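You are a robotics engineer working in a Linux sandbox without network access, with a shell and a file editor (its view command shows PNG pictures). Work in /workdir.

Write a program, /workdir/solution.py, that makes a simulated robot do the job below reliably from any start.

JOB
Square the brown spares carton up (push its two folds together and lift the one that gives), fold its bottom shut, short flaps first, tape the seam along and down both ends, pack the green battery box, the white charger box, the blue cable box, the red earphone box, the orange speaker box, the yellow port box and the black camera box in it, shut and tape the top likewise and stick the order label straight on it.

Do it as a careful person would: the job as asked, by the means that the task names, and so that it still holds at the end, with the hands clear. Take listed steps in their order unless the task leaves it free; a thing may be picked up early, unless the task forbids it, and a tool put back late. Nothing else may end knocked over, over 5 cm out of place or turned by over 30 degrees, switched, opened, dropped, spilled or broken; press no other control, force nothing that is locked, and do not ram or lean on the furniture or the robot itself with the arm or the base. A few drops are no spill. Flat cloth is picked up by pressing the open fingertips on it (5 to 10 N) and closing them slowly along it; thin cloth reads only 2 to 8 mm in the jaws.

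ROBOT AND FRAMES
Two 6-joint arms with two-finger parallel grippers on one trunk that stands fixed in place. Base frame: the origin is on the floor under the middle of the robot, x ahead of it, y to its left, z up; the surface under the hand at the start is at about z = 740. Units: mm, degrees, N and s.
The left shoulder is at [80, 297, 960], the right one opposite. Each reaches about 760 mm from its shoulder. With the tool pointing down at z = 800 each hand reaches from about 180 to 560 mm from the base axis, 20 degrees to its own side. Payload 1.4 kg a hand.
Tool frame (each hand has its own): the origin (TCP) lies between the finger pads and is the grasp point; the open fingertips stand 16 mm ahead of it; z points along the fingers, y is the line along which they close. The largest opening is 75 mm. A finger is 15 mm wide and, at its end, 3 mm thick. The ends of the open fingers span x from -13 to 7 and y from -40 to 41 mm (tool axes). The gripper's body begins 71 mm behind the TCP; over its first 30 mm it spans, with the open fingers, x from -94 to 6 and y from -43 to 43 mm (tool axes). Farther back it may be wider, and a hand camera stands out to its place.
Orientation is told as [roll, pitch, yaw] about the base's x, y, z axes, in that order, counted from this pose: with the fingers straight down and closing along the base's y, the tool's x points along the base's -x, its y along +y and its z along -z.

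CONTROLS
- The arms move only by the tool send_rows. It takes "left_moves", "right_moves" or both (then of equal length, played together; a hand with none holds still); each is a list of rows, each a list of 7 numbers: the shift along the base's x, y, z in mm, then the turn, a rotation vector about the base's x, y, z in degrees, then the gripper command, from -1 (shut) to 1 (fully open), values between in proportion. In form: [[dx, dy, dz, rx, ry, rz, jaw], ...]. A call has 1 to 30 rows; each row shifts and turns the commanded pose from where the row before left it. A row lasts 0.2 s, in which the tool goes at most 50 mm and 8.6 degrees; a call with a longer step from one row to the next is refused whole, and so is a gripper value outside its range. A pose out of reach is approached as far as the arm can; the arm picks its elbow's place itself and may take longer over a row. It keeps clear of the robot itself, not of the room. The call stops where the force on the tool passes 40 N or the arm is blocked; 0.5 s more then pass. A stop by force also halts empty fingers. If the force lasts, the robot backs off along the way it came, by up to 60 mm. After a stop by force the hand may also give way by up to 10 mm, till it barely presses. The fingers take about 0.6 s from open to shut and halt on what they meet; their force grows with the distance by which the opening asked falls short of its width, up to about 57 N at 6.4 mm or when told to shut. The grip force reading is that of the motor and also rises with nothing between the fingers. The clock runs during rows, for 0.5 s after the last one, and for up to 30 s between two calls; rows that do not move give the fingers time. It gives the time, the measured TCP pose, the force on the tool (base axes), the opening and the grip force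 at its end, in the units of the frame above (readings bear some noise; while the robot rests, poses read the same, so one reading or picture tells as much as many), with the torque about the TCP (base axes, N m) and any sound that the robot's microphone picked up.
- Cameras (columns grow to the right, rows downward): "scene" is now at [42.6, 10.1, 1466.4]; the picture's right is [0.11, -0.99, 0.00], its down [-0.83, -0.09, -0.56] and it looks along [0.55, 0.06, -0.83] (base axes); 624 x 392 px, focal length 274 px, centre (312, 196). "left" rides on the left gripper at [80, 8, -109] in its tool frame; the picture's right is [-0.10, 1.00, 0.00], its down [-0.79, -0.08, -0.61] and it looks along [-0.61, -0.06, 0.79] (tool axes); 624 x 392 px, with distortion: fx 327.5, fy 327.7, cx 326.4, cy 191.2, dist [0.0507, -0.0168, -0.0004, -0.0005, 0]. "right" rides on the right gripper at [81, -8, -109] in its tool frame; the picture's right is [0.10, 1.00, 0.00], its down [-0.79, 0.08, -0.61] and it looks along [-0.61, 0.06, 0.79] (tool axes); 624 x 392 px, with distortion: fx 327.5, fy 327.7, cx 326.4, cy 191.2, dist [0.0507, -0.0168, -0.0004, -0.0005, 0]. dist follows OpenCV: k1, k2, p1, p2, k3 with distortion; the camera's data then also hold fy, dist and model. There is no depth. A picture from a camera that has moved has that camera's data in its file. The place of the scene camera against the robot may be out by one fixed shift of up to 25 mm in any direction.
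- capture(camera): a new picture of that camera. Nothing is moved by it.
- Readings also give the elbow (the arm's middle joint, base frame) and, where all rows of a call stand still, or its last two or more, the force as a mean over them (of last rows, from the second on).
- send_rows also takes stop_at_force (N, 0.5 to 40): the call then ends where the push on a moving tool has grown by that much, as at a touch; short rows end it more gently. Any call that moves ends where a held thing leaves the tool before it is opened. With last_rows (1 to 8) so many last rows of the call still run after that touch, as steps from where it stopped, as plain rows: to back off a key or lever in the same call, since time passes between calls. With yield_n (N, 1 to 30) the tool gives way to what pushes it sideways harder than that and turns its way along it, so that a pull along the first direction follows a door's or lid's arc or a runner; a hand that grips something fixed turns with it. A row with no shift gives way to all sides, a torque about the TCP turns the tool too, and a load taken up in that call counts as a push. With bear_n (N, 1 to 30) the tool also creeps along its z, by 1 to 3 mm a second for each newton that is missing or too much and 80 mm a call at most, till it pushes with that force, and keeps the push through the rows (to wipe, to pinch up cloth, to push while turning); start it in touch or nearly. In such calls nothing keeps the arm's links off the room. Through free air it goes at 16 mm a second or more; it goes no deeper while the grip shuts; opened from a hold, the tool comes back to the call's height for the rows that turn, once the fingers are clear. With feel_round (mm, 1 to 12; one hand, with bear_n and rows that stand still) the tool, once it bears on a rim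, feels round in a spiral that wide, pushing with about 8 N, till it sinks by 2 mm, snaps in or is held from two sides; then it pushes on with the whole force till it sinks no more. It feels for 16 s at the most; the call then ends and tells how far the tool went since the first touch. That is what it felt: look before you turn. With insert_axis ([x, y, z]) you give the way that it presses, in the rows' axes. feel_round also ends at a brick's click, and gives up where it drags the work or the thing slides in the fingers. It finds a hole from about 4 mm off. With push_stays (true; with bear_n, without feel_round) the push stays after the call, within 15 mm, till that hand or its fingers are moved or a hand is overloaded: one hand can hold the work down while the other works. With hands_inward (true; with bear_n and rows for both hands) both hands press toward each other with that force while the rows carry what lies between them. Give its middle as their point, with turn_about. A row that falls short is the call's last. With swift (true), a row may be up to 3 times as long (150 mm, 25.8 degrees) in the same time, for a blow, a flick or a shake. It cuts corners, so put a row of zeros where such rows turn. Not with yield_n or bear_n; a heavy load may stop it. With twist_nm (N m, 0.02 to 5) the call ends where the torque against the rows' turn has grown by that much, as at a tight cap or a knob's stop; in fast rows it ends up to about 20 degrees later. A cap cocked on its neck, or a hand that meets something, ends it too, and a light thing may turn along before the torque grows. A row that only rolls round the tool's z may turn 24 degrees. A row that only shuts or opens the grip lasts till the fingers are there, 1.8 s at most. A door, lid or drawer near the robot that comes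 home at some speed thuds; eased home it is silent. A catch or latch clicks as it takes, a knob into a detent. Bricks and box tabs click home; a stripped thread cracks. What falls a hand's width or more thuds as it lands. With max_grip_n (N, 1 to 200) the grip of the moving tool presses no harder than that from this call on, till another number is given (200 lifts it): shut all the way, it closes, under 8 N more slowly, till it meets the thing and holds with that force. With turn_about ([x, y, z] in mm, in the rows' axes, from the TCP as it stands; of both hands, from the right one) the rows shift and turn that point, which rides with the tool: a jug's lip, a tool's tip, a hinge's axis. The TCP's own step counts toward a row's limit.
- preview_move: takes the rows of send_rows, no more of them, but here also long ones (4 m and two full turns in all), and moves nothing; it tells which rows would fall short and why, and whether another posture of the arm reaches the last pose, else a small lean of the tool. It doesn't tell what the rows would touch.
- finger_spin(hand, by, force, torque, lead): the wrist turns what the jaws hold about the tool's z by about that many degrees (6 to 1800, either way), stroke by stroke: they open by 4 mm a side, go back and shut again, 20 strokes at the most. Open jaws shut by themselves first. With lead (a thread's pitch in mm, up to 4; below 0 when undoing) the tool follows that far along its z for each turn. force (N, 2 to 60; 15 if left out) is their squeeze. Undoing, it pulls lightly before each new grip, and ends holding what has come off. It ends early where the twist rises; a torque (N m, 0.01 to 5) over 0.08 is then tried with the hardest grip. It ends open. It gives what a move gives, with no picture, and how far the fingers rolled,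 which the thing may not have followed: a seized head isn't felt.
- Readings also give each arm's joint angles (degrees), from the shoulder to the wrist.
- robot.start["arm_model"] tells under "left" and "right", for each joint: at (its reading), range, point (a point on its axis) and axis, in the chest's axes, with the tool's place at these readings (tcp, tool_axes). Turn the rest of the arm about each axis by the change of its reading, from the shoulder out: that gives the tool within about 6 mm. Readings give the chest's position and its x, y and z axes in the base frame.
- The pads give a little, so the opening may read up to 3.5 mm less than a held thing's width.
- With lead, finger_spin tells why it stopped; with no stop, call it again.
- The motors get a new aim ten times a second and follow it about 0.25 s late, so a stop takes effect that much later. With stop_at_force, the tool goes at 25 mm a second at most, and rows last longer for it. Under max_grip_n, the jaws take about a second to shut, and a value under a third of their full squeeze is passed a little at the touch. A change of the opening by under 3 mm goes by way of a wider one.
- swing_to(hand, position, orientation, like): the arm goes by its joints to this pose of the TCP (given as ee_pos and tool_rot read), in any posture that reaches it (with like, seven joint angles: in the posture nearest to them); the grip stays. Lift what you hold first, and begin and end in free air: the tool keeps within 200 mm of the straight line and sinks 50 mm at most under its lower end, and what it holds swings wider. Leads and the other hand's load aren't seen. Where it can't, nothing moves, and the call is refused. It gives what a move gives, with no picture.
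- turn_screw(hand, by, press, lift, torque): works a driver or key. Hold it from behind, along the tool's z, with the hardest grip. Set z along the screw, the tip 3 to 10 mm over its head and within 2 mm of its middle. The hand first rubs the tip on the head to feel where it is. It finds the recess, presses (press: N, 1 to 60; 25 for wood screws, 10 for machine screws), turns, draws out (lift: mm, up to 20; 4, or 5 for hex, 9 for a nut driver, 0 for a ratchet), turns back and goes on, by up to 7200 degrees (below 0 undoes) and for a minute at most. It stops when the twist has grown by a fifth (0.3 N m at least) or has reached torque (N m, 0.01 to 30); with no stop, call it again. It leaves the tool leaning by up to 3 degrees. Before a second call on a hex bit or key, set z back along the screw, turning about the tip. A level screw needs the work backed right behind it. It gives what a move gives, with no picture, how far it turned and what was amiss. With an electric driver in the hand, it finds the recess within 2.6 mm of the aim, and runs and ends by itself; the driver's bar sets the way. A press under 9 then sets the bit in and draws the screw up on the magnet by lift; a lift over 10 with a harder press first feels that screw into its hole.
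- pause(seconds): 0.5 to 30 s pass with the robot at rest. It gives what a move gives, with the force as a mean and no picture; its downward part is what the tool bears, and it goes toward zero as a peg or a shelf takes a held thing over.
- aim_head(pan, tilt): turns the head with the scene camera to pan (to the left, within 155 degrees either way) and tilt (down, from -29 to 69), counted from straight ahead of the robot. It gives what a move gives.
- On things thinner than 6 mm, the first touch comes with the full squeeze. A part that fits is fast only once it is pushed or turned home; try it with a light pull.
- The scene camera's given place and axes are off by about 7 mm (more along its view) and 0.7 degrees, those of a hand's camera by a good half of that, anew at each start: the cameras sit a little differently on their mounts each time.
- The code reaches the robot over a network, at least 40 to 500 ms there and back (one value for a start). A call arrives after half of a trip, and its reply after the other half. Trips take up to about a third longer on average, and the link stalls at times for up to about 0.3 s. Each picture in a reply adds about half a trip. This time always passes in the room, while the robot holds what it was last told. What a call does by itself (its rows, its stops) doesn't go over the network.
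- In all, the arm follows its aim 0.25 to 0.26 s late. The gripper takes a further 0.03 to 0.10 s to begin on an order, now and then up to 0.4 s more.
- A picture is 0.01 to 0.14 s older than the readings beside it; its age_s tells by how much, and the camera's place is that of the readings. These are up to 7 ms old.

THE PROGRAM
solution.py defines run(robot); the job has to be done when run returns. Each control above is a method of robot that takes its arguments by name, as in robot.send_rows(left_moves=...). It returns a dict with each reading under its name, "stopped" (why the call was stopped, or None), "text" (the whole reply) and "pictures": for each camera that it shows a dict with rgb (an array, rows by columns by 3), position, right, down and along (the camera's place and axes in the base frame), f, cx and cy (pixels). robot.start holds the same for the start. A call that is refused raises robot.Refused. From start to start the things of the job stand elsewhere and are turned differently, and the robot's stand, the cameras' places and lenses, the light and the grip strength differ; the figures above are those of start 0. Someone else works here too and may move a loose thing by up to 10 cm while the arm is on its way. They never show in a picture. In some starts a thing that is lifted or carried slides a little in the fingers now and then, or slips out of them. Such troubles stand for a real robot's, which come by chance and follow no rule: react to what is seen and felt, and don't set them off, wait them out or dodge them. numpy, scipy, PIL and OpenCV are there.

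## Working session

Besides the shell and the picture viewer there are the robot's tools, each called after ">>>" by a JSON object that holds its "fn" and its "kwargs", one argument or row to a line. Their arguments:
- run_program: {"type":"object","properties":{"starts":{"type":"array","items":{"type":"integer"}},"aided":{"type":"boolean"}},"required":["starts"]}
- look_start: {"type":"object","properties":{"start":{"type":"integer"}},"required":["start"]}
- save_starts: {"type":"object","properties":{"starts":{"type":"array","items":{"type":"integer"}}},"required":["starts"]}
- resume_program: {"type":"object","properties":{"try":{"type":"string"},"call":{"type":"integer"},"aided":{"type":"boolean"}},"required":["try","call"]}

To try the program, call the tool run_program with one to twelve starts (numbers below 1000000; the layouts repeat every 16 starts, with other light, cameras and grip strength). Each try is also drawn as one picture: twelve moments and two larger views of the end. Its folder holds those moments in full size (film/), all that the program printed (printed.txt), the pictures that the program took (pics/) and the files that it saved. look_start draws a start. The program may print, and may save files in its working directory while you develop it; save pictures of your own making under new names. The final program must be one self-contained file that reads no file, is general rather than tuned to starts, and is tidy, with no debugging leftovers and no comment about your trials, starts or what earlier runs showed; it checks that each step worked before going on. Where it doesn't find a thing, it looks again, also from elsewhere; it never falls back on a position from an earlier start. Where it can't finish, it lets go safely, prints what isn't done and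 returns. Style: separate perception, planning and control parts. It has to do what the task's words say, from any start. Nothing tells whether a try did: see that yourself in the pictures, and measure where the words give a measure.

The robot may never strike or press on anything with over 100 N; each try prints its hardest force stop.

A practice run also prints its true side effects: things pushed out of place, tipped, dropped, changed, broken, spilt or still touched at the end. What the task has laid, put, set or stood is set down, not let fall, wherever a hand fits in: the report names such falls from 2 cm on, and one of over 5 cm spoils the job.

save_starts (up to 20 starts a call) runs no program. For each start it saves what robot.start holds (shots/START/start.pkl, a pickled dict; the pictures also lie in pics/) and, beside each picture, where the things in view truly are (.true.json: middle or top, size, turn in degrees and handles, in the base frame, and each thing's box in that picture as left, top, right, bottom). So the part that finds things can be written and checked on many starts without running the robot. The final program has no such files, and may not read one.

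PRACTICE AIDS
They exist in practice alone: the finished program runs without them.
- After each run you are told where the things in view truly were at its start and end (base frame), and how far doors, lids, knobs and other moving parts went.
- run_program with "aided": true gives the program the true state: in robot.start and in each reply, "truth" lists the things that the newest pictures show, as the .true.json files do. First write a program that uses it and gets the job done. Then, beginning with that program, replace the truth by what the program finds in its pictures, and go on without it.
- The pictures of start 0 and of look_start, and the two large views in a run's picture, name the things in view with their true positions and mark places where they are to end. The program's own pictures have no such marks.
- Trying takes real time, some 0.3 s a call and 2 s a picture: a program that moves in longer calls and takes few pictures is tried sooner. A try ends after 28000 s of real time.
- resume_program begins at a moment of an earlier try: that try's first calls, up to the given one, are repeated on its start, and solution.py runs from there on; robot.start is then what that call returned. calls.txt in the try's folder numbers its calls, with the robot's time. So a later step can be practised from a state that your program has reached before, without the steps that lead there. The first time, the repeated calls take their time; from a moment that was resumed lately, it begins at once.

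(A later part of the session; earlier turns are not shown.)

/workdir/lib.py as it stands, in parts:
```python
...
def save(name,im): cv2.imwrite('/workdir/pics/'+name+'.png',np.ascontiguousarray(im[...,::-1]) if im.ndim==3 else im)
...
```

```bash
cd /workdir; sed -n 1,300p p/i_job.py
```

```text
# ======================================================================================================
# The job
# ======================================================================================================

class Worker:
    """The robot's plain skills: getting about, looking, and taking things up and putting them down."""

    HEAD_AIMS = ((-5, 58), (15, 55), (-25, 55))
    BOX_GRIP, FULL_GRIP = 30, 200

    def __init__(self, robot):
        self.rig, self.world = Rig(robot), World()
        self.arms = self.rig.arms
        self.planner = Planner(self.world, self.arms)
        self.tints, self.scene_slip = {}, Pose()
        self.taken_from = {}

    # ---- getting about

    def travel(self, rest=0, **goals):
        """Bring hands to aims through free air: together if they can, or else in the order given."""
        balls = {hand: arm.balls(arm.wanted, arm.width) for hand, arm in self.arms.items()}
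        paths = {}
        for hand, goal in goals.items():
            arm = self.arms[hand]
            if max(arm.aim.pose.gap(goal.pose)) > 0.5 or arm.aim.jaw != goal.jaw:
                paths[hand] = self.planner.route(hand, arm.wanted, goal, max(arm.width, goal.jaw), balls[OTHER[hand]])
                balls[hand] = arm.balls(paths[hand][-1], goal.jaw)
        for group in [paths] if len(paths) == 2 and self.planner.apart(paths) else [{hand: paths[hand]} for hand in paths]:
            self.rig.follow(group, {hand: goal.jaw for hand, goal in goals.items()}, rest)

    def go_alone(self, hand, goal):
        """Bring one hand to a halt at an aim, with the other at rest."""
        self.travel(3, **{OTHER[hand]: resting(OTHER[hand]), hand: goal})

    def rest(self):
        self.travel(3, **{hand: resting(hand) for hand in HANDS})

    def withdraw(self):
        """Come to rest from wherever a step broke off."""
        hands = sorted(HANDS, key=lambda hand: len(self.arms[hand].load.blocks))
        for order in (hands, hands[::-1], hands):
            try:
                return self.draw_back(order)
            except Failed as trouble:
                print(f"While drawing back, {trouble}.")
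        raise Failed("the hands cannot be drawn back")

    def draw_back(self, hands):
        """Ease off, get clear, lay down what is held where it came from, and rest."""
        for hand, arm in self.arms.items():
            if arm.load.blocks and arm.width < 5:
                arm.load = Load()
            if not arm.load.blocks and arm.aim.jaw < arm.width - 1:
                self.rig.jaws(hand, min(arm.width + 12, OPEN))
        with contextlib.suppress(Failed):
            self.rig.move(**{hand: Aim(arm.pose, arm.aim.jaw) for hand, arm in self.arms.items()})
        for hand in hands:
            arm, other = self.arms[hand], self.arms[OTHER[hand]]
            self.rig.move(speed=80, **{hand: self.planner.retreat(hand, arm.wanted, arm.aim.jaw, other.balls(other.wanted, other.width))})
        for hand in sorted(hands, key=lambda hand: len(self.arms[hand].load.blocks)):
            if hand in self.rig.adrift:
                self.rig.anchor(hand)
            if self.arms[hand].load.blocks:
                self.put(hand, self.taken_from[hand])
            self.travel(3, **{hand: resting(hand)})
            self.rig.anchor(hand)

    # ---- looking

    def look(self, name):
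        picture = self.rig.picture(name)
        if name in self.arms:
            arm = self.arms[name]
            camera = HandShot(picture, name, arm.mount, arm.lead, arm.width)
            camera.pose = camera.place(arm.errors)
        else:
            camera = Camera(picture)
            camera.pose = camera.pose @ self.scene_slip
        camera.tint = self.tints.get(name, camera.tint)
        return camera.without([part for hand, arm in self.arms.items() if hand != name for part in arm.kin.parts(arm.angles, arm.width)], 7)

    def look_from_rest(self):
        self.rest()
        return [self.look(name) for name in ("scene", *HANDS)]

    def look_closely(self, hand, target, distance):
        self.go_alone(hand, self.planner.view(hand, target, distance))
        return self.look(hand)

    def look_round(self, hands=HANDS):
        """Pictures of the table, one by one as they are needed: by the head, and then from over each part of it."""
        self.rest()
        yield self.look("scene")
        for hand in hands:
            for x, y in ((-170, 330), (50, 330), (30, 60), (-200, 60)):
                yield self.look_closely(hand, self.world.table((x, y * SIDE[hand], 0)), 420)

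    def calibrate(self):
        """Find the flat carton and the table, and by them the errors of the arms and the cameras."""
        world = self.world
        self.rest()
        self.scene_slip = Pose()
        for pan, tilt in self.HEAD_AIMS:
            self.rig.aim_head(pan, tilt)
            scene = self.look("scene")
            scene.tint = self.tints["scene"] = table_tint(scene)
            ground = find_flat_carton(scene)
            if ground is not None:
                break
        else:
            raise Failed("the flat carton is not to be seen")
        scene.tint = self.tints["scene"] = tint_round(scene, ground)
        world.carton, world.table = Carton.lying(ground, Carton.FLAT), find_table(scene, ground)
        world.board = find_board(scene, world.table)
        shots = {hand: [] for hand in HANDS}
        for hand in HANDS:
            for view in self.planner.calibration_views(hand):
                self.go_alone(hand, view)
                shots[hand].append(self.look(hand))
            self.tints[hand] = card_tint(shots[hand], ground)
            for shot in shots[hand]:
                shot.tint = self.tints[hand]
        calibration = Calibration(scene, shots, ground, world.table)
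        trace("calibration", [len(s) for s in shots.values()], calibration.quality, calibration)
        if calibration.quality < 0.75:
            raise Failed("the pictures of the carton do not agree")
        ground, world.table, place, errors = calibration.unpack(calibration.x)
        world.carton, self.scene_slip = Carton.lying(ground, Carton.FLAT), calibration.first[2].inv() @ place
        for hand, arm in self.arms.items():
            arm.correct(errors[hand])

    def seek(self, what, find, hands=HANDS):
        """What find makes of the first picture round the table in which it finds anything."""
        for camera in self.look_round(hands):
            found = find(camera)
            if found:
                return found
        raise Failed(f"{what} is not to be seen")

    def seek_gun(self):
        near = self.world.table @ Pose((-100, -250, Gun.LYING))
        self.world.gun = self.seek("the tape gun", lambda camera: find_gun(
            [camera.without(self.world.carton.parts())], near, 260, range(-40, 131, 8)), HANDS[::-1])

    def seek_label(self):
        near, leaflet = self.world.table @ level(100, -300, Label.FEEDER_HIGH, -40), World.leaflet(self.world.board).corners
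        return self.seek("the label", lambda camera: find_label(camera.without([leaflet]), near, 160, range(-60, 61, 5)), ["right"])

    def seek_boxes(self, names):
        def find(camera):
            self.world.boxes.update(find_boxes(camera, self.world, [name for name in names if name not in self.world.boxes]))
            return all(name in self.world.boxes for name in names)
        try:
            self.seek("a box", find)
        finally:
            self.world.missed.clear()

    def box(self, name):
        """A box on the table, which is looked for if its place is not known."""
        if name not in self.world.boxes:
            self.seek_boxes([name])
        return self.world.boxes[name]

    def see_box(self, hand, expected, reach):
        """Note where a hand's camera shows a box that is expected before it.  Returns the box, or None."""
        score, box = find_near_box(self.look(hand), self.world, expected, reach)
        trace("box", (score, box))
        self.world.boxes[box.name] = box
        if score < 0.4:
            del self.world.boxes[box.name]
            self.world.missed.append(expected)
        return self.world.boxes.get(box.name)

    def see_carton(self, *guesses):
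        """Find the carton, which is much like one of the guesses.  Returns the pictures."""
        cameras, guesses = self.look_from_rest(), list(guesses or [self.world.carton])
        wider = [Carton(guess.pose.moved(0, 0, turn), corner, guess.flaps).on_table() for guess in guesses
                 for turn in (0, 45, -45, 90) for corner in (guess.corner, 50, 65, 118)[:4 if guess.flaps.max() < 60 else 1]]
        for first, tried, reach in ((0, guesses, 120), (0, wider, 200), (1, wider, 200), (2, wider, 200)):
            carton = find_carton(cameras[first:] + cameras[:first], tried, reach)
            if carton is not None:
                self.world.carton = carton
                return cameras
        raise Failed("the carton is not to be seen as it should be")

    def check_carton(self):
        """Make sure that the carton is still where it was last seen."""
        if has_moved(self.look("scene"), self.world.carton):
            raise Failed("the carton has moved")

    # ---- taking and putting

    def take(self, hand, way, widths, load, grip):
        """Go down a way, grip a thing of one of the widths at its end, and lift it."""
        self.rig.move(speed=70, rest=2, **{hand: way[:-1]})
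        trace("over", hand)
        self.arms[hand].trim()
        self.rig.move(speed=25, rest=1, **{hand: way[-1]})
        if self.arms[hand].miss[2] > 13 or np.abs(np.subtract(widths, self.rig.jaws(hand, 0.0, grip))).min() > 6:
            self.rig.jaws(hand, way[-1].jaw)
            raise Failed(f"the {hand} hand has missed its grasp")
        trace("took", hand, widths)
        self.arms[hand].load, self.taken_from[hand] = load, way
        self.rig.move(speed=90, **{hand: [way[-1].shifted(UP * 15).opened(0), way[0].opened(0)]})

    def put(self, hand, way):
        """Carry what is held to the start of a way, set it down at its end, and come back open."""
        arm, shut = self.arms[hand], [aim.opened(0) for aim in way]
        self.travel(**{hand: shut[0]})
        self.rig.move(speed=100, **{hand: shut[1:-1]})
        for aside in ((0, 0, 0), (0, 12, 0), (0, -12, 0), (-10, 0, 0), (10, 0, 0), (0, 0, 0)):
            if self.lower(hand, shut[-2].shifted(aside), shut[-1].shifted(aside)):
                break
        else:
            self.rig.move(speed=40, **{hand: arm.aim.shifted(UP * (arm.miss[2] - 4))})
        trace("put", aside, hand)
        arm.load = Load()
        if arm.width < 10:
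            raise Failed(f"the {hand} hand has lost what it held")
        self.rig.move(rest=3, **{hand: [arm.aim, arm.aim, arm.aim.opened(way[-1].jaw)]})
        self.rig.move(speed=40, **{hand: way[-2].shifted(aside)})
        self.rig.move(speed=100, **{hand: way[-3::-1]})

    def lower(self, hand, over, down):
        """Lower what is held.  Returns whether it gets down, and does not come to rest on something else."""
        arm = self.arms[hand]
        self.rig.move(speed=60, rest=2, **{hand: [over, down.shifted(UP * 8)]})
        trace("lowered", hand)
        if arm.miss[2] < 13:
            arm.trim()
        self.rig.move(speed=25, **{hand: down})
        return arm.miss[2] < 13

    def take_box(self, name, plan):
        """Take up a box as plan(box) tells.  Returns that plan, or None if there is none."""
        for _ in range(4):
            planned = self.box(name)
            chosen = plan(planned)
            if chosen is None:
                return None
            hand, grasp, *_ = chosen
            self.go_alone(hand, reaching(planned, grasp)[0])
            box = self.see_box(hand, planned, 30)
            if box and max(box.pose.gap(planned.pose)) < 15:
                del self.world.boxes[name]
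                self.take(hand, reaching(box, grasp), [box_width(box, grasp), *box.size], box_load(box, grasp), self.BOX_GRIP)
                return chosen
        raise Failed(f"the {name} box is never where it was seen")

    def take_gun(self, grasp):
        """Take up the gun with the right hand."""
        self.travel(3, right=reaching_gun(self.world.gun, grasp)[0])
        cameras = [self.look(name).without(self.world.carton.parts()) for name in ("scene", "right")]
        gun = find_gun(cameras, self.world.gun, 20, (-4, 0, 4))
        moved = gun is None or max(gun.gap(self.world.gun)) > 15
        self.world.gun = None
        if moved:
            raise Failed("the gun has moved")
        self.take("right", reaching_gun(gun, grasp), [Gun.HANDLE - 2], gun_load(grasp), self.FULL_GRIP)

    def put_gun(self, grasp, place):
        self.put("right", reaching_gun(place, grasp))
        self.world.gun = place


class Job(Worker):
    """The steps of the job.  Each one checks its outcome, and can be begun again if it fails."""

    TRIES = 4

    def __init__(self, robot):
        super().__init__(robot)
        self.work = self.gun_home = self.gun_parking = self.labelling = None
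        self.push_height = 3.3

    def steps(self):
        def closing(end):
            return [(f"fold the short flaps of the {end}", self.fold_short),
                    (f"turn the {end}'s seam to the gun", lambda: self.draw(self.work)), (f"shut and tape the {end}", self.tape)]
        return [("calibrate the arms and cameras", self.calibrate), ("find the things", self.survey), ("clear the place of work", self.clear),
                ("square the carton up", self.square), ("stand the carton bottom up", partial(self.stand, -1)), *closing("bottom"),
                ("stand the carton upright", partial(self.stand, 1)),
                ("draw the carton near", lambda: self.draw(self.planner.open_carton().lid)),
                *[(f"pack the {name} box", partial(self.pack, name)) for name in Planner.STOWAGE], *closing("top"),
                ("stick the label on", self.label), ("put the tape gun back", self.put_gun_back)]

    def run(self):
        """Take the steps in their order.  If one cannot be done, all that is still done is to put the gun back."""
        undone = []
        for index, (name, step) in enumerate(self.steps()):
            if trace("step", self, index, name): continue
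            if undone and step != self.put_gun_back:
                undone.append(name)
                continue
            try:
                self.attempt(step)
            except Exception as trouble:
                print(f"Stopped at step {index + 1}, as {trouble}.")
                undone.append(name)
```

```bash
cd /workdir; sed -n 300,345p p/i_job.py; echo ......; sed -n 552,690p p/i_job.py
```

```text
                undone.append(name)
        print(f"Not done: {'; '.join(undone)}." if undone else "The order is packed, taped and labelled.")

    def attempt(self, step):
        """Try a step until it works.  Whatever goes wrong, the hands let go safely and come to rest."""
        for done in range(self.TRIES):
            try:
                if done and self.work is not None:
                    self.take_stock()
                return step()
            except Exception as trouble:
                trace("failed", trouble)
                print(f"Drawing back, as {trouble}.")
                self.withdraw()
                if done + 1 == self.TRIES:
                    raise

    def take_stock(self):
        """See where the carton and the gun have got to.  Long flaps that are not taped spring up."""
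        carton = self.world.carton
        sprung = [carton.folded(90, 90, angle, angle) for angle in (25, 52) if carton.stands and carton.flaps[carton.upper][0] > 60]
        self.see_carton(carton, *sprung)
        self.seek_gun()

    # ---- getting ready

    def survey(self):
        self.rest()
        self.world.board = find_board(self.look("scene"), self.world.table)
        self.seek_gun()
        self.world.feeder = self.seek_label()
        self.seek_boxes(Box.SIZES)
        self.work, self.gun_home = self.planner.work_place(), self.world.gun
        self.gun_parking = self.planner.gun_parking(self.work)

    def zones(self):
        """The room on the table that has to stay clear of boxes."""
        zones = Planner.work_zones(self.work) + [Block(self.planner.open_carton().pose, (265, 200, 200))]
        zones += [Block(block.pose, block.size + 20) for block in Gun.blocks(self.gun_parking)]
        return zones + Planner.squaring_zones(self.planner.flat_place(), self.work)

    def clear(self):
        """Move each box that would be in the way, or could not be reached once the carton stands."""
        for box in sorted(self.world.boxes.values(), key=lambda box: box.pose.p[0]):
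            self.attempt(partial(self.clear_away, box.name))

......
    def fold_short(self):
        """Fold the short flaps in, well past shut, and hold them there so that they come to rest shut."""
        lid = self.world.carton.lid
        folds = self.planner.short_folds(lid)

        def ways(states):
            return {hand: [fold(lid, *state) for state in states] for hand, fold in folds.items()}
        self.travel(2, **{hand: way[0] for hand, way in ways(SHORT_FOLD).items()})
        self.check_carton()
        self.rig.move(speed=65, **ways(SHORT_FOLD))
        trace("overbent", *HANDS)
        self.rig.pause(12)
        self.rig.move(speed=100, **ways(SHORT_RELEASE))
        standing, self.world.carton = self.world.carton, self.world.carton.folded(90, 90, 0, 0)
        self.see_carton(self.world.carton, standing)
        if self.world.carton.flaps[standing.upper][:2].min() < 60:
            raise Failed("the short flaps do not stay down")

    def move_gun(self, place, suits=lambda gun: False):
        """Lay the gun in a place, unless it suits as it lies."""
        for slack in (8, 14, 20, 20):
            self.seek_gun()
            far, turn = self.world.gun.gap(place)
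            if far < slack and turn < 8 or suits(self.world.gun):
                return
            grasp, _ = self.planner.carry_grasp([self.world.gun, place])
            self.take_gun(grasp)
            self.put_gun(grasp, place)
        raise Failed("the gun does not come to lie in its place")

    def put_gun_back(self):
        if self.gun_home is not None:
            self.move_gun(self.gun_home)

    def fold_long(self, lid):
        """Fold both long flaps down, and leave the left hand holding them."""
        folds, begin = self.planner.long_folds(lid), np.clip(self.world.carton.flaps[self.world.carton.upper][2:].min() - 5, 0, 75)
        self.travel(2, **{hand: fold(lid, 0, 0, 40) for hand, fold in folds.items()})
        self.check_carton()
        self.rig.move(speed=60, **{hand: [fold(lid, begin / 2, 0, 20), fold(lid, begin, 0, 8)] for hand, fold in folds.items()})
        self.push_flaps_down({hand: partial(fold, lid) for hand, fold in folds.items()}, begin)
        self.world.carton = self.world.carton.folded(90, 90, 90, 90)
        straddle = partial(straddling, folds["left"].args[-1], lid)
        self.rig.move(speed=40, rest=2, left=[straddle(*state) for state in STRADDLE])
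        off = self.arms["right"].aim.pushing((0, 0, 0))
        self.rig.move(speed=80, right=[off, off.shifted(lid.R @ (0, -60, 40))])
        trace("held", "left")
        if np.linalg.norm(self.arms["left"].miss) > 22:
            raise Failed("the left hand does not hold the long flaps down")

    def push_flaps_down(self, folds, begin):
        """Turn two flaps from an angle on, with the force that each needs.  The fingers wait for a flap that lags, or they would slip on it."""
        angle, lag, extra = begin, 8.0, {"left": 0.0, "right": -1.0}
        for _ in range(18):
            angle = min(angle + np.interp(lag, (6, 13), (14, 1)), 90)
            force = np.interp(angle - begin, (10, 24), (4.5, 7.5))
            self.rig.move(speed=50, **{hand: fold(angle, force + extra[hand], 4) for hand, fold in folds.items()})
            trace("long", angle, *HANDS)
            lag = max(-arm.miss @ unit(arm.aim.push) for arm in self.arms.values())
            if max(np.linalg.norm(arm.miss) for arm in self.arms.values()) > 26:
                raise Failed("the fingers have slipped on the long flaps")
            if angle == 90 and lag < 10:
                return
            for hand, arm in self.arms.items():
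                extra[hand] = np.clip(extra[hand] + 0.9 * arm.lacking(unit(arm.aim.push)), 2 - force, 12 - force)
        raise Failed("the long flaps do not go down")

    def tape(self):
        if self.world.carton.flaps[self.world.carton.upper].min() > 80 and self.is_taped():
            return
        self.draw(self.work, slack=1.6 if self.planner.taping_ease(self.world.carton.lid) > -1 else 0.6)
        lid = self.world.carton.lid
        self.move_gun(self.gun_parking, lambda gun: max(gun.gap(self.gun_parking)) < 20 and self.planner.tape_grasp(lid, gun)[1] > 0)
        grasp, _ = self.planner.tape_grasp(lid, self.world.gun)
        steady, _ = self.planner.steady(lid, grasp)
        trace("taping", self.planner.tape_grasp(lid, self.world.gun)[1], grasp.R[0, 2], self.planner.steady(lid, grasp)[1], steady.args[:2])
        self.fold_long(lid)
        self.take_gun(grasp)
        self.tape_far_end(grasp, lid)
        self.tape_seam(grasp, lid, steady)
        self.travel(left=resting("left"))
        self.put_gun(grasp, self.gun_parking)
        if not self.is_taped():
            raise Failed("the tape does not cover the seam and both ends")

    def is_taped(self):
        """Whether the tape shows along the seam and down both ends."""
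        cameras, lid = self.see_carton(), self.world.carton.lid
        end = Carton.LONG / 2 + Carton.CARD
        self.go_alone("right", self.planner.view_from("right", lid((end, 0, -25)), 300, lid.R[:, 0], 53))
        lines = ((cameras, (-115, 0, 0), (115, 0, 0)), (cameras[:2], (-end, 0, -8), (-end, 0, -34)),
                 ([self.look("right")], (end, 0, -10), (end, 0, -34)))
        shares = [max(tape_share(camera, lid, *line) for camera in seen_by) for seen_by, *line in lines]
        trace("taped", shares)
        return min(shares) > 0.84

    def tape_far_end(self, grasp, lid):
        """Stick the tape to the far wall, against the left hand's hold, and roll it up and over the edge."""
        hold, right, way = self.arms["left"].aim, self.arms["right"], partial(stroke, grasp, lid)

        def holding(*pushes):
            return [hold.pushing(hold.push + lid.R[:, 0] * push) for push in pushes]
        self.travel(right=way(TAPE_APPROACH)[0])
        self.rig.move(speed=60, right=way(TAPE_APPROACH))
        trace("stroke", lid, "near")
        self.rig.listen()
        self.rig.move(speed=35, rest=2, right=way(TAPE_STICK), left=holding(0, 1, 2, 3))
        trace("stroke", lid, "stuck")
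        at_wall = right.point
        self.rig.move(speed=35, right=way(TAPE_UP[:1]))
        heard = self.rig.listen()
        if "rip" not in heard + self.roll(35, right=way(TAPE_UP[1:]), left=holding(3, 2, 1, 0)):
            raise Failed("the tape has not taken on the carton")
        trace("stroke", lid, "up")
        self.tape_over_edge(way, lambda: (at_wall - right.point) @ lid.R[:, 0])
        trace("stroke", lid, "over")
        for back in ((), TAPE_BACK):
            if "rip" in self.roll(35, right=way([*back, *TAPE_ON])) and np.linalg.norm(right.miss) < 40:
                return
            trace("stroke", lid, "dry")
        raise Failed("the tape has not taken on the flaps")

    def tape_over_edge(self, way, beyond_wall):
        """Bring the roller over the far edge in small steps, and press it down by degrees once it is on the flaps.

        Pressed down too soon, it rolls back off their ends; but the tape tears if it is drawn far without pressure.
        """
        along, push = 124.0, 0.0
        for _ in range(16):
            self.roll(35, right=way([(along, 11 if push else 14 + 0.24 * (124 - along), 22, 0, -push)]))
            trace("edge", along, push, beyond_wall(), "right")
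            if beyond_wall() < 24:
                along, push = max(along - 5, 75), push if beyond_wall() > 17 else 0.0
            elif push < 6:
                along, push = along - 2, push + 2
            else:
                return
        raise Failed("the gun does not get over the carton's edge")
```

```bash
cd /workdir; sed -n 1,165p p/g_plan.py; echo .....; sed -n 290,345p p/g_plan.py
```

```text
# ======================================================================================================
# Planning: choosing postures, places and routes
# ======================================================================================================

def gun_load(grasp):
    return Load(Gun.WEIGHT, grasp.inv()(Gun.MASS_CENTRE), Gun.blocks(grasp.inv()))


def box_load(box, grasp):
    return Load(0.6, grasp.inv().p, [box.at(grasp.inv())])


def best_of(choices, rate, enough=9.0):
    """The first choice that rates high enough, or else the best one; and its rating."""
    best = (None, -np.inf)
    for choice in choices:
        rating = rate(choice)
        if rating > best[1]:
            best = (choice, rating)
        if rating >= enough:
            break
    return best


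class Planner:
    """Chooses how each move is made, so that the joints reach and nothing is hit."""

    # For each box, in the order of packing: how far from the carton's middle it is meant to go, along it and across it.
    END = 73
    STOWAGE = {"green": (END, 30), "blue": (END, -31), "yellow": (END, 30), "red": (0, 34), "white": (0, -28), "black": (0, 34), "orange": (0, -28)}
    ROUTE_ROOM = 25.0

    def __init__(self, world, arms):
        self.world, self.arms = world, arms

    # ---- rating

    def judge(self, touched=(), ignored=(), extra=()):
        """A function that tells how much room (mm) or joint travel (degrees), whichever is less, aims leave a hand.

        The fingers may touch the table and the things named in touched.
        """
        for_fingers = Solids(self.world.obstacles("table", *touched, *ignored) + list(extra))
        for_body, for_guard = Solids(self.world.obstacles(*ignored) + list(extra)), Solids([World.PLATE])

        def ease(hand, aims, load=Load()):
            kin = self.arms[hand].kin
            postures = [kin.inverse(aim.pose) for aim in aims]
            margin = min(kin.margin(q) for q in postures) - 1
            if margin < 0:
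                return margin - 20
            balls = [np.vstack([kin.balls(q, aim.jaw), carried(aim.pose, load.balls)]) for q, aim in zip(postures, aims)]
            return min(margin, for_fingers.clearance(np.vstack([b[:FINGER_BALLS] for b in balls])),
                       for_body.clearance(np.vstack([b[FINGER_BALLS:] for b in balls])),
                       for_guard.clearance(np.vstack([carried(aim.pose, GUARD) for aim in aims])) - 3)
        return ease

    def choose(self, hand, move, choices, states, ease=None):
        """A move with its first arguments bound to the choice that suits all of the states."""
        ease = ease or self.judge(ignored=["carton"])
        choice, rating = best_of(choices, lambda choice: ease(hand, [move(*choice, *state) for state in states]))
        trace("choose", hand, getattr(move, "func", move).__name__, choice, rating)
        if rating < 0:
            raise Failed(f"the {hand} hand has no room for its move")
        return partial(move, *choice)

    # ---- routes

    def route(self, hand, start, goal, jaw, other):
        """Postures that lead a hand from one posture to an aim, clear of the things and of the other arm's balls."""
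        arm = self.arms[hand]
        end = arm.kin.inverse(goal.pose)
        if arm.kin.margin(end) < -2:
            raise Failed(f"the {hand} hand cannot reach {goal.pose.p.round()}")
        solids = Solids(self.world.obstacles())

        def room(q):
            balls = arm.balls(q, jaw)
            return min(solids.clearance(balls), between(balls, other) - 10, arm.kin.outreach(q))

        first, last = room(start) - 3, room(end) - 3

        def spare(path):
            worst = 0.0
            for index in sorted(range(1, len(path) - 1), key=lambda index: index % 4):
                worst = min(worst, room(path[index]) - min(self.ROUTE_ROOM, first + 3 * index, last + 3 * (len(path) - 1 - index)))
                if worst < -20:
                    break
            return worst

        path, rating = best_of((self.spaced(arm.kin, [start, *vias, end]) for vias in self.detours(hand, start, end)), spare, -1.0)
        if rating < -1: trace("route", hand, rating)
        if rating < -15:
            raise Failed(f"the {hand} hand finds no clear way to {goal.pose.p.round()}")
        return path

    def raised(self, hand, q, by):
        """A posture with the hand about so much higher."""
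        kin = self.arms[hand].kin
        above = kin.inverse(kin.forward(q).shifted(UP * by))
        return above if kin.margin(above) > 2 else np.clip(q - vec(0, by / 12, by / 8, 0, 0, 0), kin.LOW, kin.HIGH)

    def detours(self, hand, start, end):
        """Lists of postures to go by, the plainest first."""
        kin, raised = self.arms[hand].kin, partial(self.raised, hand)
        yield []
        top = max(kin.forward(q).p[2] for q in (start, end))
        for by in (60, 130, 220):
            yield from ([raised((start + end) / 2, by)], [raised(start, by)], [raised(end, by)], [raised(start, by), raised(end, by)])
            for shares in ((0, 0.75), (0.25, 1)):
                yield [raised(q, top + by / 2 - kin.forward(q).p[2]) for q in start + np.outer(shares, end - start)]
        rest = kin.inverse(resting(hand).pose)
        for by in (60, 150):
            yield [raised(start, by), rest, raised(end, by)]
        chance = np.random.default_rng(0)
        for _ in range(60):
            yield [np.clip(raised(q, 80) + chance.normal(size=6) * (20, 10, 15, 25, 25, 20), kin.LOW + 10, kin.HIGH - 5) for q in (start, end)]

    @staticmethod
    def spaced(kin, corners):
        """Postures along straight lines between the given ones, half a row apart at full speed."""
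        path = [corners[0]]
        for a, b in zip(corners, corners[1:]):
            poses = [kin.forward(q) for q in np.linspace(a, b, 4)]
            far, turn = np.max([one.gap(two) for one, two in zip(poses, poses[1:])], axis=0) * 3
            path += list(np.linspace(a, b, 2 + int(max(far / 22, turn / 3.9, np.abs(b - a).max() / 4)))[1:])

    def apart(self, paths):
        """Whether both arms can go their ways at the same time."""
        return all(between(*[self.arms[hand].balls(path[round(share * (len(path) - 1))], OPEN) for hand, path in paths.items()]) > 30
                   for share in np.linspace(0.05, 0.95, 14))

    # ---- looking

    def view(self, hand, target, distance):
        heading = self.heading(hand, target)
        choices = [(0, pitch, heading + turn, distance + farther)
                   for farther in (0, 60, 120) for pitch in (15, 5, -5, -15, -25, -35) for turn in (0, -40, 40)]
        return self.choose(hand, viewing, choices, [(target,)], lambda *way: self.judge()(*way) / 2)(target)

    def view_from(self, hand, target, distance, direction, angle):
        """A sideways hand's view of a target, from about an angle off a direction."""
        def off(choice):
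            return abs(math.degrees(math.acos(unit(viewing(*choice, target).pose(EYE) - target) @ direction)) - angle)
        side = SIDE[hand]
        choices = [(side * roll, pitch, -side * yaw, distance)
                   for roll in range(-30, 61, 15) for pitch in range(-60, 31, 15) for yaw in range(60, 136, 15)]
        return self.choose(hand, viewing, sorted(choices, key=off), [(target,)], lambda *way: self.judge()(*way) / 2)(target)

    def calibration_views(self, hand):
        """Views of the flat carton from postures that differ widely in every joint."""
        side, ease, views = SIDE[hand], self.judge(), []
        for roll, pitch, yaw, distance, aside in ((-35, 10, 0, 340, 60), (-50, 30, 50, 360, 0), (-10, -20, 55, 300, 80),
                                                  (10, 50, 90, 300, 80), (25, 40, -110, 300, 80), (10, -20, -110, 300, 80)):
            target = self.world.carton.pose.p + (0, side * aside, 0)
            nudges = sorted(itertools.product((0, -12, 12), (0, -12, 12), (0, -15, 15)), key=np.count_nonzero)
            view, rating = best_of((viewing(side * roll + a, pitch + b, side * yaw + c, distance, target) for a, b, c in nudges),
                                   lambda aim: ease(hand, [aim, aim.shifted(-UP * 25)]), 5.0)
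            if rating > 1:
                views.append(view)
        return views

    @staticmethod
    def nearer(point):
.....
        """How the left hand steadies a lid, out of the way of the gun and the right arm; and its rating."""
        ease = ease or self.judge(ignored=["carton"])
        swept = np.vstack([self.arms["right"].outline(aim, gun_load(grasp)) for aim in stroke(grasp, lid, TAPE_CORNERS)])
        moves = (partial(steadying, lean, pitch, lid) for lean in (38, 50) for pitch in (-20, -32, -44))
        return best_of(moves, lambda move: min(ease("left", [move()]), between(self.arms["left"].outline(move()), swept) - 27))

    def tape_grasp(self, lid, place):
        """The grasp on the gun that suits a stroke over a lid and the place where it lies, and its rating."""
        ease = self.judge(ignored=["carton", "gun"])
        return best_of((gun_grasp(pitch, 180) for pitch in (20, 14)),
                       lambda grasp: min(self.stroke_ease(lid, grasp, ease), ease("right", reaching_gun(place, grasp))), 0.0)

    def carry_grasp(self, places, ease=None):
        """The grasp that takes the gun from one lying place to another, and its rating."""
        ease = ease or self.judge(ignored=["gun"])
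        return best_of((gun_grasp(pitch, 0) for pitch in (30, 20, 10, 0)),
                       lambda grasp: ease("right", [aim for place in places for aim in reaching_gun(place, grasp)]))

    def gun_parking(self, work):
        """Where the gun can lie, turned so that it can be taken for taping, and out of the way of all else."""
        home = self.world.gun
        ease = self.judge(ignored=["gun", "carton", *Box.SIZES], extra=[Block(work, (250, 180, 540))])
        zones = Solids(self.work_zones(work) + [Label.feeder(self.world.feeder), World.leaflet(self.world.board)])
        boxes = Solids(self.world.boxes.values())
        at_label = np.vstack([carried(holding_label(30, self.world.feeder, *state).pose, hand_balls(30)) for state in LABEL_APPROACH])

        def limits(place):
            """The room for the gun and for the two grasps on it, the quickest to work out first."""
            balls = np.vstack([block.balls for block in Gun.blocks(place)])
            bonus = 4 * (boxes.clearance(balls) > 20)
            yield bonus + min(zones.clearance(balls), Solids(Gun.blocks(place)).clearance(at_label), self.world.on_table(balls[:, :3]), 18) - 5
            yield bonus + ease("right", reaching_gun(place, gun_grasp(20, 180)))
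            yield bonus + self.carry_grasp([home, place], ease)[1] + 4

        places = [level(x, home.p[1] + dy, home.p[2], yaw) for x in range(330, 531, 10) for dy in range(-60, 101, 10) for yaw in (80, 92, 68, 56)]
        best, rating = None, 0.0
        for place in sorted(places, key=lambda place: abs(place.p[0] - 450) + abs(place.p[1] + 390) / 2):
            if all(limit > rating for limit in limits(place)):
                best, rating = place, min(limits(place))
        trace("parking", best, rating)
        if best is None:
            raise Failed("there is no room to lay the gun ready")
        return best

    def label_moves(self):
        """Where the label goes in the lid's frame, how the right hand holds it and how the left presses it; and their rating."""
        lid, label, ease = self.world.carton.lid, self.world.feeder, self.judge(touched=["feeder", "carton"])

        def rated(along, skew):
            place = lid @ Pose((along, -42, 0))
            laying = [holding_label(skew, place, *state) for state in LABEL_LAY + LABEL_LEAVE]
            right = ease("right", [holding_label(skew, label, *state) for state in LABEL_APPROACH + LABEL_LIFT] + laying)
            outline = np.vstack([self.arms["right"].outline(aim) for aim in laying[len(LABEL_LAY) - 1:]])

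            def beside(posture):
                aims = [dabbing(*posture, place, *spot) for spot in ((42, 0), (45, 60, 60), (45, -25), (-45, -25))]
```

```bash
cd /workdir; cat p/b_robot.py | sed -n 1,201p; ls runs/084_start215/pics | grep png | tr '\n' ' '
```

```text
# ======================================================================================================
# Models of the robot
# ======================================================================================================

TIP = vec(-3, 0, 16)
EYE = vec(80, 0, -109)
FINGER_BALLS = 56
OPEN = 75.0
# The corners of the gripper and its camera have to keep further from the robot's body than from other things.
GUARD = np.array([(x, y, -80, 22) for x in (-88, 0) for y in (-43, 43)] + [(80, 0, -118, 36)], float)
POST = span(Pose(), (-100, -28), (-37, 37), (860, 1500))
LASH = vec(0.14, 0.02, 0.02, 0.05, 0.2, 0.1)


def finger_corners(jaw, side):
    inner = side * jaw / 2
    outer, root = inner + side * 3, inner + side * 25
    return np.array([(5, inner, 16), (5, outer, 16), (-11, inner, 16), (-11, outer, 16), (7, root, -50),
                     (-30, root, -50), (7, root, -70), (-50, root, -70), (-90, inner, -70), (7, inner, -70)], float)


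@lru_cache(maxsize=None)
def hand_balls(jaw):
    """Balls that outline a hand with its camera, in its tool frame.  The first FINGER_BALLS outline the fingers."""
    fingers = []
    body = [((-44, 0, -110, 29), (-44, 0, -166, 31), 3), ((20, 0, -95, 8), (80, 0, -118, 20), 4),
            ((-84, -18, -100, 13), (-84, 18, -100, 13), 3)]
    for side in (-1, 1):
        c = np.c_[finger_corners(jaw, side), np.zeros(10)]
        fingers += [(c[1], c[4], 8), (c[3], c[5], 8), (c[2], c[8], 12)]
        body += [((-91, side * 34, -80, 10), (1, side * 34, -80, 10), 7), (c[6], c[7], 5)]
    return np.vstack([np.linspace(*row) for row in fingers + body])


def slack(q, lead):
    """How far the links lag behind their motors, by play and by weight; lead tells which way each joint last moved."""
    pitch = q[1] + q[2] + q[3] - 180
    return LASH * lead + vec(0, 0, 0, 0.5 * sin(pitch), 0.2 * cos(pitch) * sin(q[4] - 90), 0)


class Errors:
    """How an arm and its camera truly lie against what the readings tell.

    The values are the joints' offsets (6), a shift of the whole arm (3) and the camera's slip on its mount (6).
    """

    SPREAD = vec(0.7, 0.4, 0.4, 2.5, 2.5, 2.5, 2.5, 2.5, 1, 4, 4, 5, 0.3, 0.3, 0.3)

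    def __init__(self, values=np.zeros(15)):
        self.offset, self.shift = values[:6], values[6:9]
        self.slip = Pose(values[9:12], from_rotvec(values[12:]))


class Kinematics:
    """The six joints of one arm, with their angles as the motors count them.  The elbow is kept from going quite straight."""

    LOW = vec(-148, -88, 27, -88, 2, -118)
    HIGH = vec(173, 118, 175, 88, 178, 118)
    UPPER, FORE, FORE_BEND, WRIST = 264.0, math.hypot(245, 60), atan2(60, 245), 74.0
    TCP = vec(44.0, 0.0, 166.3)
    ALONG_LINKS = np.vstack([np.linspace((1, 0, 0, 0), (0, 1, 0, 0), 7), np.linspace((0, 0, 1, 0), (0, 0, 0, 1), 3)])

    def __init__(self, hand, errors=Errors()):
        self.side, self.offset = SIDE[hand], errors.offset
        self.base = vec(60.0, 300.0 * self.side, 960.0) + errors.shift

    def chain(self, q):
        """A point on each joint's axis, these axes, and the tool pose."""
        q = q + self.offset
        turn = rot_z(-self.side * q[0])
        shoulder = self.base + turn[:, 0] * 20
        elbow = shoulder + turn @ rot_y(q[1])[:, 2] * self.UPPER
        wrist = elbow + turn @ rot_y(q[1] + q[2] - self.FORE_BEND)[:, 2] * self.FORE
        pitched = turn @ rot_y(q[1] + q[2] + q[3] - 180)
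        knuckle = wrist - pitched[:, 2] * self.WRIST
        R = pitched @ rot_x(self.side * (q[4] - 90)) @ rot_z(self.side * q[5]) @ TOOL_DOWN
        points = [self.base, shoulder, elbow, wrist, knuckle, knuckle]
        axes = [-self.side * UP, *[turn[:, 1]] * 3, self.side * pitched[:, 0], -self.side * R[:, 2]]
        return np.array(points), np.array(axes), Pose(knuckle + R @ self.TCP, R)

    def forward(self, q):
        return self.chain(q)[2]

    def inverse(self, pose):
        """The joint angles for a tool pose.  For one that is a little too far, the arm is stretched; beyond that, None."""
        knuckle = pose.p - pose.R @ self.TCP - self.base
        heading = atan2(knuckle[1], knuckle[0])
        M = rot_z(-heading) @ pose.R @ TOOL_DOWN
        pitch = atan2(M[0, 2], M[2, 2])
        swing = atan2(-M[1, 2], math.hypot(M[0, 2], M[2, 2]))
        out = math.hypot(knuckle[0], knuckle[1]) - 20 + self.WRIST * sin(pitch)
        up = knuckle[2] + self.WRIST * cos(pitch)
        bend = (out ** 2 + up ** 2 - self.UPPER ** 2 - self.FORE ** 2) / (2 * self.UPPER * self.FORE)
        if not -1 < bend < 1.09:
            return None
        bend = math.degrees(math.acos(min(bend, cos(13))))
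        shoulder = atan2(out, up) - atan2(self.FORE * sin(bend), self.UPPER + self.FORE * cos(bend))
        elbow = bend + self.FORE_BEND
        return vec(-self.side * heading, shoulder, elbow, wrap(pitch + 180 - shoulder - elbow),
                   90 + self.side * swing, self.side * atan2(M[1, 0], M[1, 1])) - self.offset

    def margin(self, q):
        """How many degrees the joints have left, or how many mm the arm's reach."""
        if q is None:
            return -90.0
        return min((q - self.LOW).min(), (self.HIGH - q).min(), (self.UPPER + self.FORE) * (1 - cos((q[2] - self.FORE_BEND) / 2)) - 1)

    def outreach(self, q):
        """How far the wrist is in front of the first joint's axis."""
        return 20 + self.UPPER * sin(q[1]) + self.FORE * sin(q[1] + q[2] - self.FORE_BEND) + self.WRIST * sin(q[1] + q[2] + q[3])

    def balls(self, q, jaw):
        """Balls that outline the hand, the forearm and the wrist."""
        points, axes, tool = self.chain(q)
        elbow, wrist, knuckle = points[2:5]
        ends = np.array([(*elbow, 52), (*wrist, 40), (*wrist, 30), (*(knuckle + 68 * self.side * axes[4]), 31)])
        return np.vstack([carried(tool, hand_balls(round(jaw))), self.ALONG_LINKS @ ends])

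    def off_post(self, q):
        """How many mm a commanded posture has left before the robot bars its way, for the sake of its post."""
        return Solids([POST]).clearance(self.balls(q, 0)) - 17

    def parts(self, q, jaw):
        """Convex bodies that take in all of the arm that may hide something from a camera."""
        points, axes, tool = self.chain(q)
        shoulder, elbow, wrist, knuckle = points[1:5]
        links = ((shoulder, elbow, 45), (elbow, wrist, 45), (wrist, knuckle + 60 * self.side * axes[4], 32))
        hand = (((-100, 12), (-46, 46), (-112, -70)), ((-76, -12), (-32, 32), (-198, -90)), ((0, 108), (-32, 32), (-145, -85)))
        return ([tool(finger_corners(jaw + 4, side) * (1.1, 1, 1) - (0, 2 * side, 0)) for side in (-1, 1)]
                + [span(tool, *ranges).corners for ranges in hand] + [np.vstack([a + CUBE * r, b + CUBE * r]) for a, b, r in links])


class Load:
    """What a hand holds, in its tool frame."""

    def __init__(self, weight=0.0, centre=TIP, blocks=()):
        self.weight, self.centre, self.blocks = weight, centre, blocks
        self.balls = np.vstack([np.zeros((0, 4))] + [block.balls for block in blocks])


class Aim:
    """Where a hand is to be, how far open, and with what force it is to push at which point of its tool frame."""

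    def __init__(self, pose, jaw=0.0, push=(0, 0, 0), at=TIP):
        self.pose, self.jaw, self.push, self.at = pose, jaw, np.array(push, float), at

    def toward(self, other, share):
        blend = [a + share * (b - a) for a, b in ((self.jaw, other.jaw), (self.push, other.push), (self.at, other.at))]
        return Aim(self.pose.toward(other.pose, share), *blend)

    def shifted(self, by):
        return Aim(self.pose.shifted(by), self.jaw, at=self.at)

    def opened(self, jaw):
        return Aim(self.pose, jaw, self.push, self.at)

    def pushing(self, push):
        return Aim(self.pose, self.jaw, push, self.at)


def touch(point, R, push=(0, 0, 0), jaw=0.0, finger=0):
    """The aim with axes R that has the middle between the fingertips, or one of them (-1 or 1), at a point."""
    at = TIP + (0, finger * jaw / 2, 0)
    return Aim(Pose(point - R @ at, R), jaw, push, at)


class ArmModel:
    """An arm as it truly is, with its soft joints and what it holds."""

    STIFFNESS = vec(80, 80, 80, 10, 10, 10)
    FLEX = vec(0, 0, 0, 1, 1, 1)

    def __init__(self, hand):
        self.hand, self.errors, self.load = hand, Errors(), Load()
        self.kin = self.nominal = Kinematics(hand)

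    def levers(self, q, at):
        """The torque (N m) on each joint for a newton along each axis at a point of the tool."""
        points, axes, tool = self.kin.chain(q)
        return np.cross(axes, tool(at) - points) / 1000

    def burden(self, q):
        return self.levers(q, self.load.centre) @ UP * self.load.weight

    def give(self, q, aim):
        """By how many degrees the joints give way to an aim's push and the load."""
        if not self.load.weight and not aim.push.any():
            return np.zeros(6)
        torque = self.levers(q, aim.at) @ aim.push + self.burden(q)
        return np.degrees(torque / self.STIFFNESS) + self.FLEX * torque

    def balls(self, q, jaw):
        return np.vstack([self.kin.balls(q, jaw), carried(self.kin.forward(q), self.load.balls)])

    def outline(self, aim, load=Load()):
        """The balls of the arm and a load at an aim; for one out of reach, those of the hand alone."""
        q = self.kin.inverse(aim.pose)
        arm = carried(aim.pose, hand_balls(round(aim.jaw))) if q is None else self.kin.balls(q, aim.jaw)
        return np.vstack([arm, carried(aim.pose, load.balls)])


000_left.png 000_right.png 000_scene.png 004_scene.png 007_left.png 009_left.png 012_left.png 014_left.png 019_left.png 022_left.png 025_right.png 027_right.png 030_right.png 032_right.png 036_right.png 039_right.png 042_scene.png 043_scene.png 044_scene.png 045_scene.png 048_left.png 064_left.png 068_right.png 074_right.png 076_right.png 092_right.png 094_scene.png 110_scene.png 111_left.png 112_right.png 115_scene.png 123_scene.png 124_left.png 125_right.png 127_scene.png 133_scene.png 134_left.png 135_right.png 144_scene.png 145_left.png 146_right.png 147_scene.png 149_scene.png 150_right.png 164_scene.png 166_scene.png 179_scene.png 180_right.png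 197_scene.png 198_left.png 199_right.png 200_scene.png 201_scene.png 203_scene.png 204_right.png 215_scene.png 216_left.png 217_right.png 218_scene.png 219_scene.png 221_scene.png 222_right.png 234_scene.png 235_left.png 236_right.png 237_scene.png 238_scene.png 240_scene.png 241_right.png 252_scene.png 254_scene.png 255_right.png 266_scene.png 267_left.png 268_right.png 269_scene.png 270_scene.png 272_scene.png 273_right.png 284_scene.png 285_left.png 286_right.png 287_scene.png 288_scene.png 290_scene.png 291_right.png 302_scene.png 303_left.png 304_right.png 305_scene.png 306_scene.png 308_scene.png 309_right.png 
```

```bash
cd /workdir; sed -n 1,125p p/h_control.py; cat > crop.py <<'E'
import sys
from PIL import Image
# crop.py cols scale  path[:l,t,r,b] ...
cols,scale=int(sys.argv[1]),float(sys.argv[2])
ims=[]
for a in sys.argv[3:]:
    p,*c=a.split(':')
    im=Image.open(p).convert('RGB')
    if c: im=im.crop(tuple(map(int,c[0].split(','))))
    ims.append(im.resize((int(624*scale),int(392*scale)),Image.LANCZOS))
w,h=ims[0].size
o=Image.new('RGB',(w*cols,h*((len(ims)+cols-1)//cols)))
for i,t in enumerate(ims): o.paste(t,(w*(i%cols),h*(i//cols)))
o.save('pics/o.png')
E
P=runs/084_start215/pics; python3 crop.py 3 0.8 $P/179_scene.png:330,120,570,270 $P/180_right.png $P/197_scene.png:330,120,570,270 $P/204_right.png $P/222_right.png $P/241_right.png
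```

```text
# ======================================================================================================
# Control
# ======================================================================================================

class Arm(ArmModel):
    """Turns aims into commands that allow for the arm's errors, its friction and its softness."""

    FRICTION = vec(0.42, 1.12, 1.0, 1.0, 1.1, 0.97)
    DROOP = vec(0, 0.18, 0.1, 0, 0, 0)

    def __init__(self, hand, start):
        super().__init__(hand)
        self.read(start)
        self.mount = self.read_pose.inv() @ Camera(start["pictures"][hand]).pose
        self.restart(self.width)

    def read(self, readings):
        self.joints = np.delete(np.array(readings[self.hand + "_joint angles"], float), 2)
        self.read_pose = Pose(readings[self.hand + "_ee_pos"], from_rpy(*readings[self.hand + "_tool_rot"]))
        self.width = readings[self.hand + "_gripper_width"]

    def restart(self, jaw):
        """Go on from the measured pose, as the robot does after a stop."""
        self.command, self.sent, self.wanted = self.read_pose, self.joints, self.joints
        self.lead, self.lag = np.zeros(6), np.zeros(6)
        self.aim = Aim(self.kin.forward(self.wanted), jaw)

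    def correct(self, errors):
        self.errors, self.kin = errors, Kinematics(self.hand, errors)
        self.aim = Aim(self.kin.forward(self.wanted), self.aim.jaw)

    def trim(self):
        """Up to the next journey, make up for what more friction than usual holds the joints back by.  The hand must be free."""
        self.lag = np.clip(self.lag + 0.9 * (self.wanted - self.angles), -1, 1)

    @property
    def torque(self):
        """What the joints exert beyond the arm's own weight and friction."""
        return np.radians(self.sent - self.joints - self.lead * self.FRICTION - self.lag + self.DROOP) * self.STIFFNESS

    @property
    def angles(self):
        return self.joints - slack(self.joints, self.lead) - self.FLEX * self.torque

    @property
    def pose(self):
        return self.kin.forward(self.angles)

    @property
    def point(self):
        """Where the working point is."""
        return self.pose(self.aim.at)

    @property
    def miss(self):
        """From where the working point should be to where it is."""
        return self.point - self.aim.pose(self.aim.at)

    @property
    def strain(self):
        """How far the command lies beyond the aim."""
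        return self.command.gap(self.aim.pose)[0]

    def push(self):
        """The force that the hand exerts at its working point."""
        trust = 1 / (np.radians(self.FRICTION) * self.STIFFNESS)
        levers = self.levers(self.angles, self.aim.at)
        return np.linalg.lstsq(levers * trust[:, None], (self.torque - self.burden(self.angles)) * trust, rcond=None)[0]

    def lacking(self, direction):
        """The further force along a direction that would bring the working point to its aim."""
        levers = self.levers(self.angles, self.aim.at) @ direction
        return -self.miss @ direction / np.sum(1000 * levers ** 2 / self.STIFFNESS)

    def step_to(self, aim):
        """The shift and the turn of the command that lead on to an aim."""
        q = self.kin.inverse(aim.pose)
        if self.kin.margin(q) < -6:
            raise Failed(f"the {self.hand} hand cannot reach {aim.pose.p.round()}")
        self.lead = np.clip(self.lead + (q - self.wanted) / 0.25, -1, 1)
        self.wanted, self.aim = q, aim
        q = q + slack(q, self.lead) + self.lead * self.FRICTION + self.lag - self.DROOP + self.give(q, aim)
        self.sent = np.clip(q, self.kin.LOW + vec(1, 1, -1, 0.5, 1, 1), self.kin.HIGH - 0.5)
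        before, self.command = self.command, self.nominal.forward(self.sent).shifted((max(0, -self.nominal.off_post(self.sent)), 0, 0))
        return np.r_[self.command.p - before.p, to_rotvec(self.command.R @ before.R.T)]


class Rig:
    """Both arms."""

    ROW_TIME, ROWS, SETTLING, ROW_SHIFT, ROW_TURN = 0.2, 30, 2, 49.0, 8.4

    def __init__(self, robot):
        self.robot, self.heard = robot, ""
        self.arms = {hand: Arm(hand, robot.start) for hand in HANDS}
        self.adrift = set()

    def call(self, control, **arguments):
        try:
            return getattr(self.robot, control)(**arguments)
        except self.robot.Refused as refusal:
            raise Failed(f"the robot has refused a call: {refusal}") from None

    def take(self, reply):
        self.heard += str(reply.get("heard", ""))
        for arm in self.arms.values():
            arm.read(reply)
        return reply

    def play(self, tracks, **options):
        """Play one aim a row for each hand in tracks."""
        for hand, track in tracks.items():
            kin = self.arms[hand].kin
            if min(kin.margin(kin.inverse(aim.pose)) for aim in track) < -6:
                raise Failed(f"a move of the {hand} hand leads out of its reach")
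        rows, strains = {hand: [] for hand in tracks}, []
        for aims in zip(*tracks.values()):
            steps = [self.arms[hand].step_to(aim) for hand, aim in zip(tracks, aims)]
            parts = 1 + int(max(max(np.linalg.norm(s[:3]) / self.ROW_SHIFT, np.linalg.norm(s[3:]) / self.ROW_TURN) for s in steps))
            for hand, aim, step in zip(tracks, aims, steps):
                rows[hand] += [[*map(float, step / parts), float(np.clip(2 * aim.jaw / OPEN - 1, -1, 1))]] * parts
            strains += [max(self.arms[hand].strain for hand in tracks)] * parts
        ends = self.call_ends(strains)
        for first, last in zip([0] + ends, ends):
            settling = self.SETTLING if last < len(strains) else 0
```

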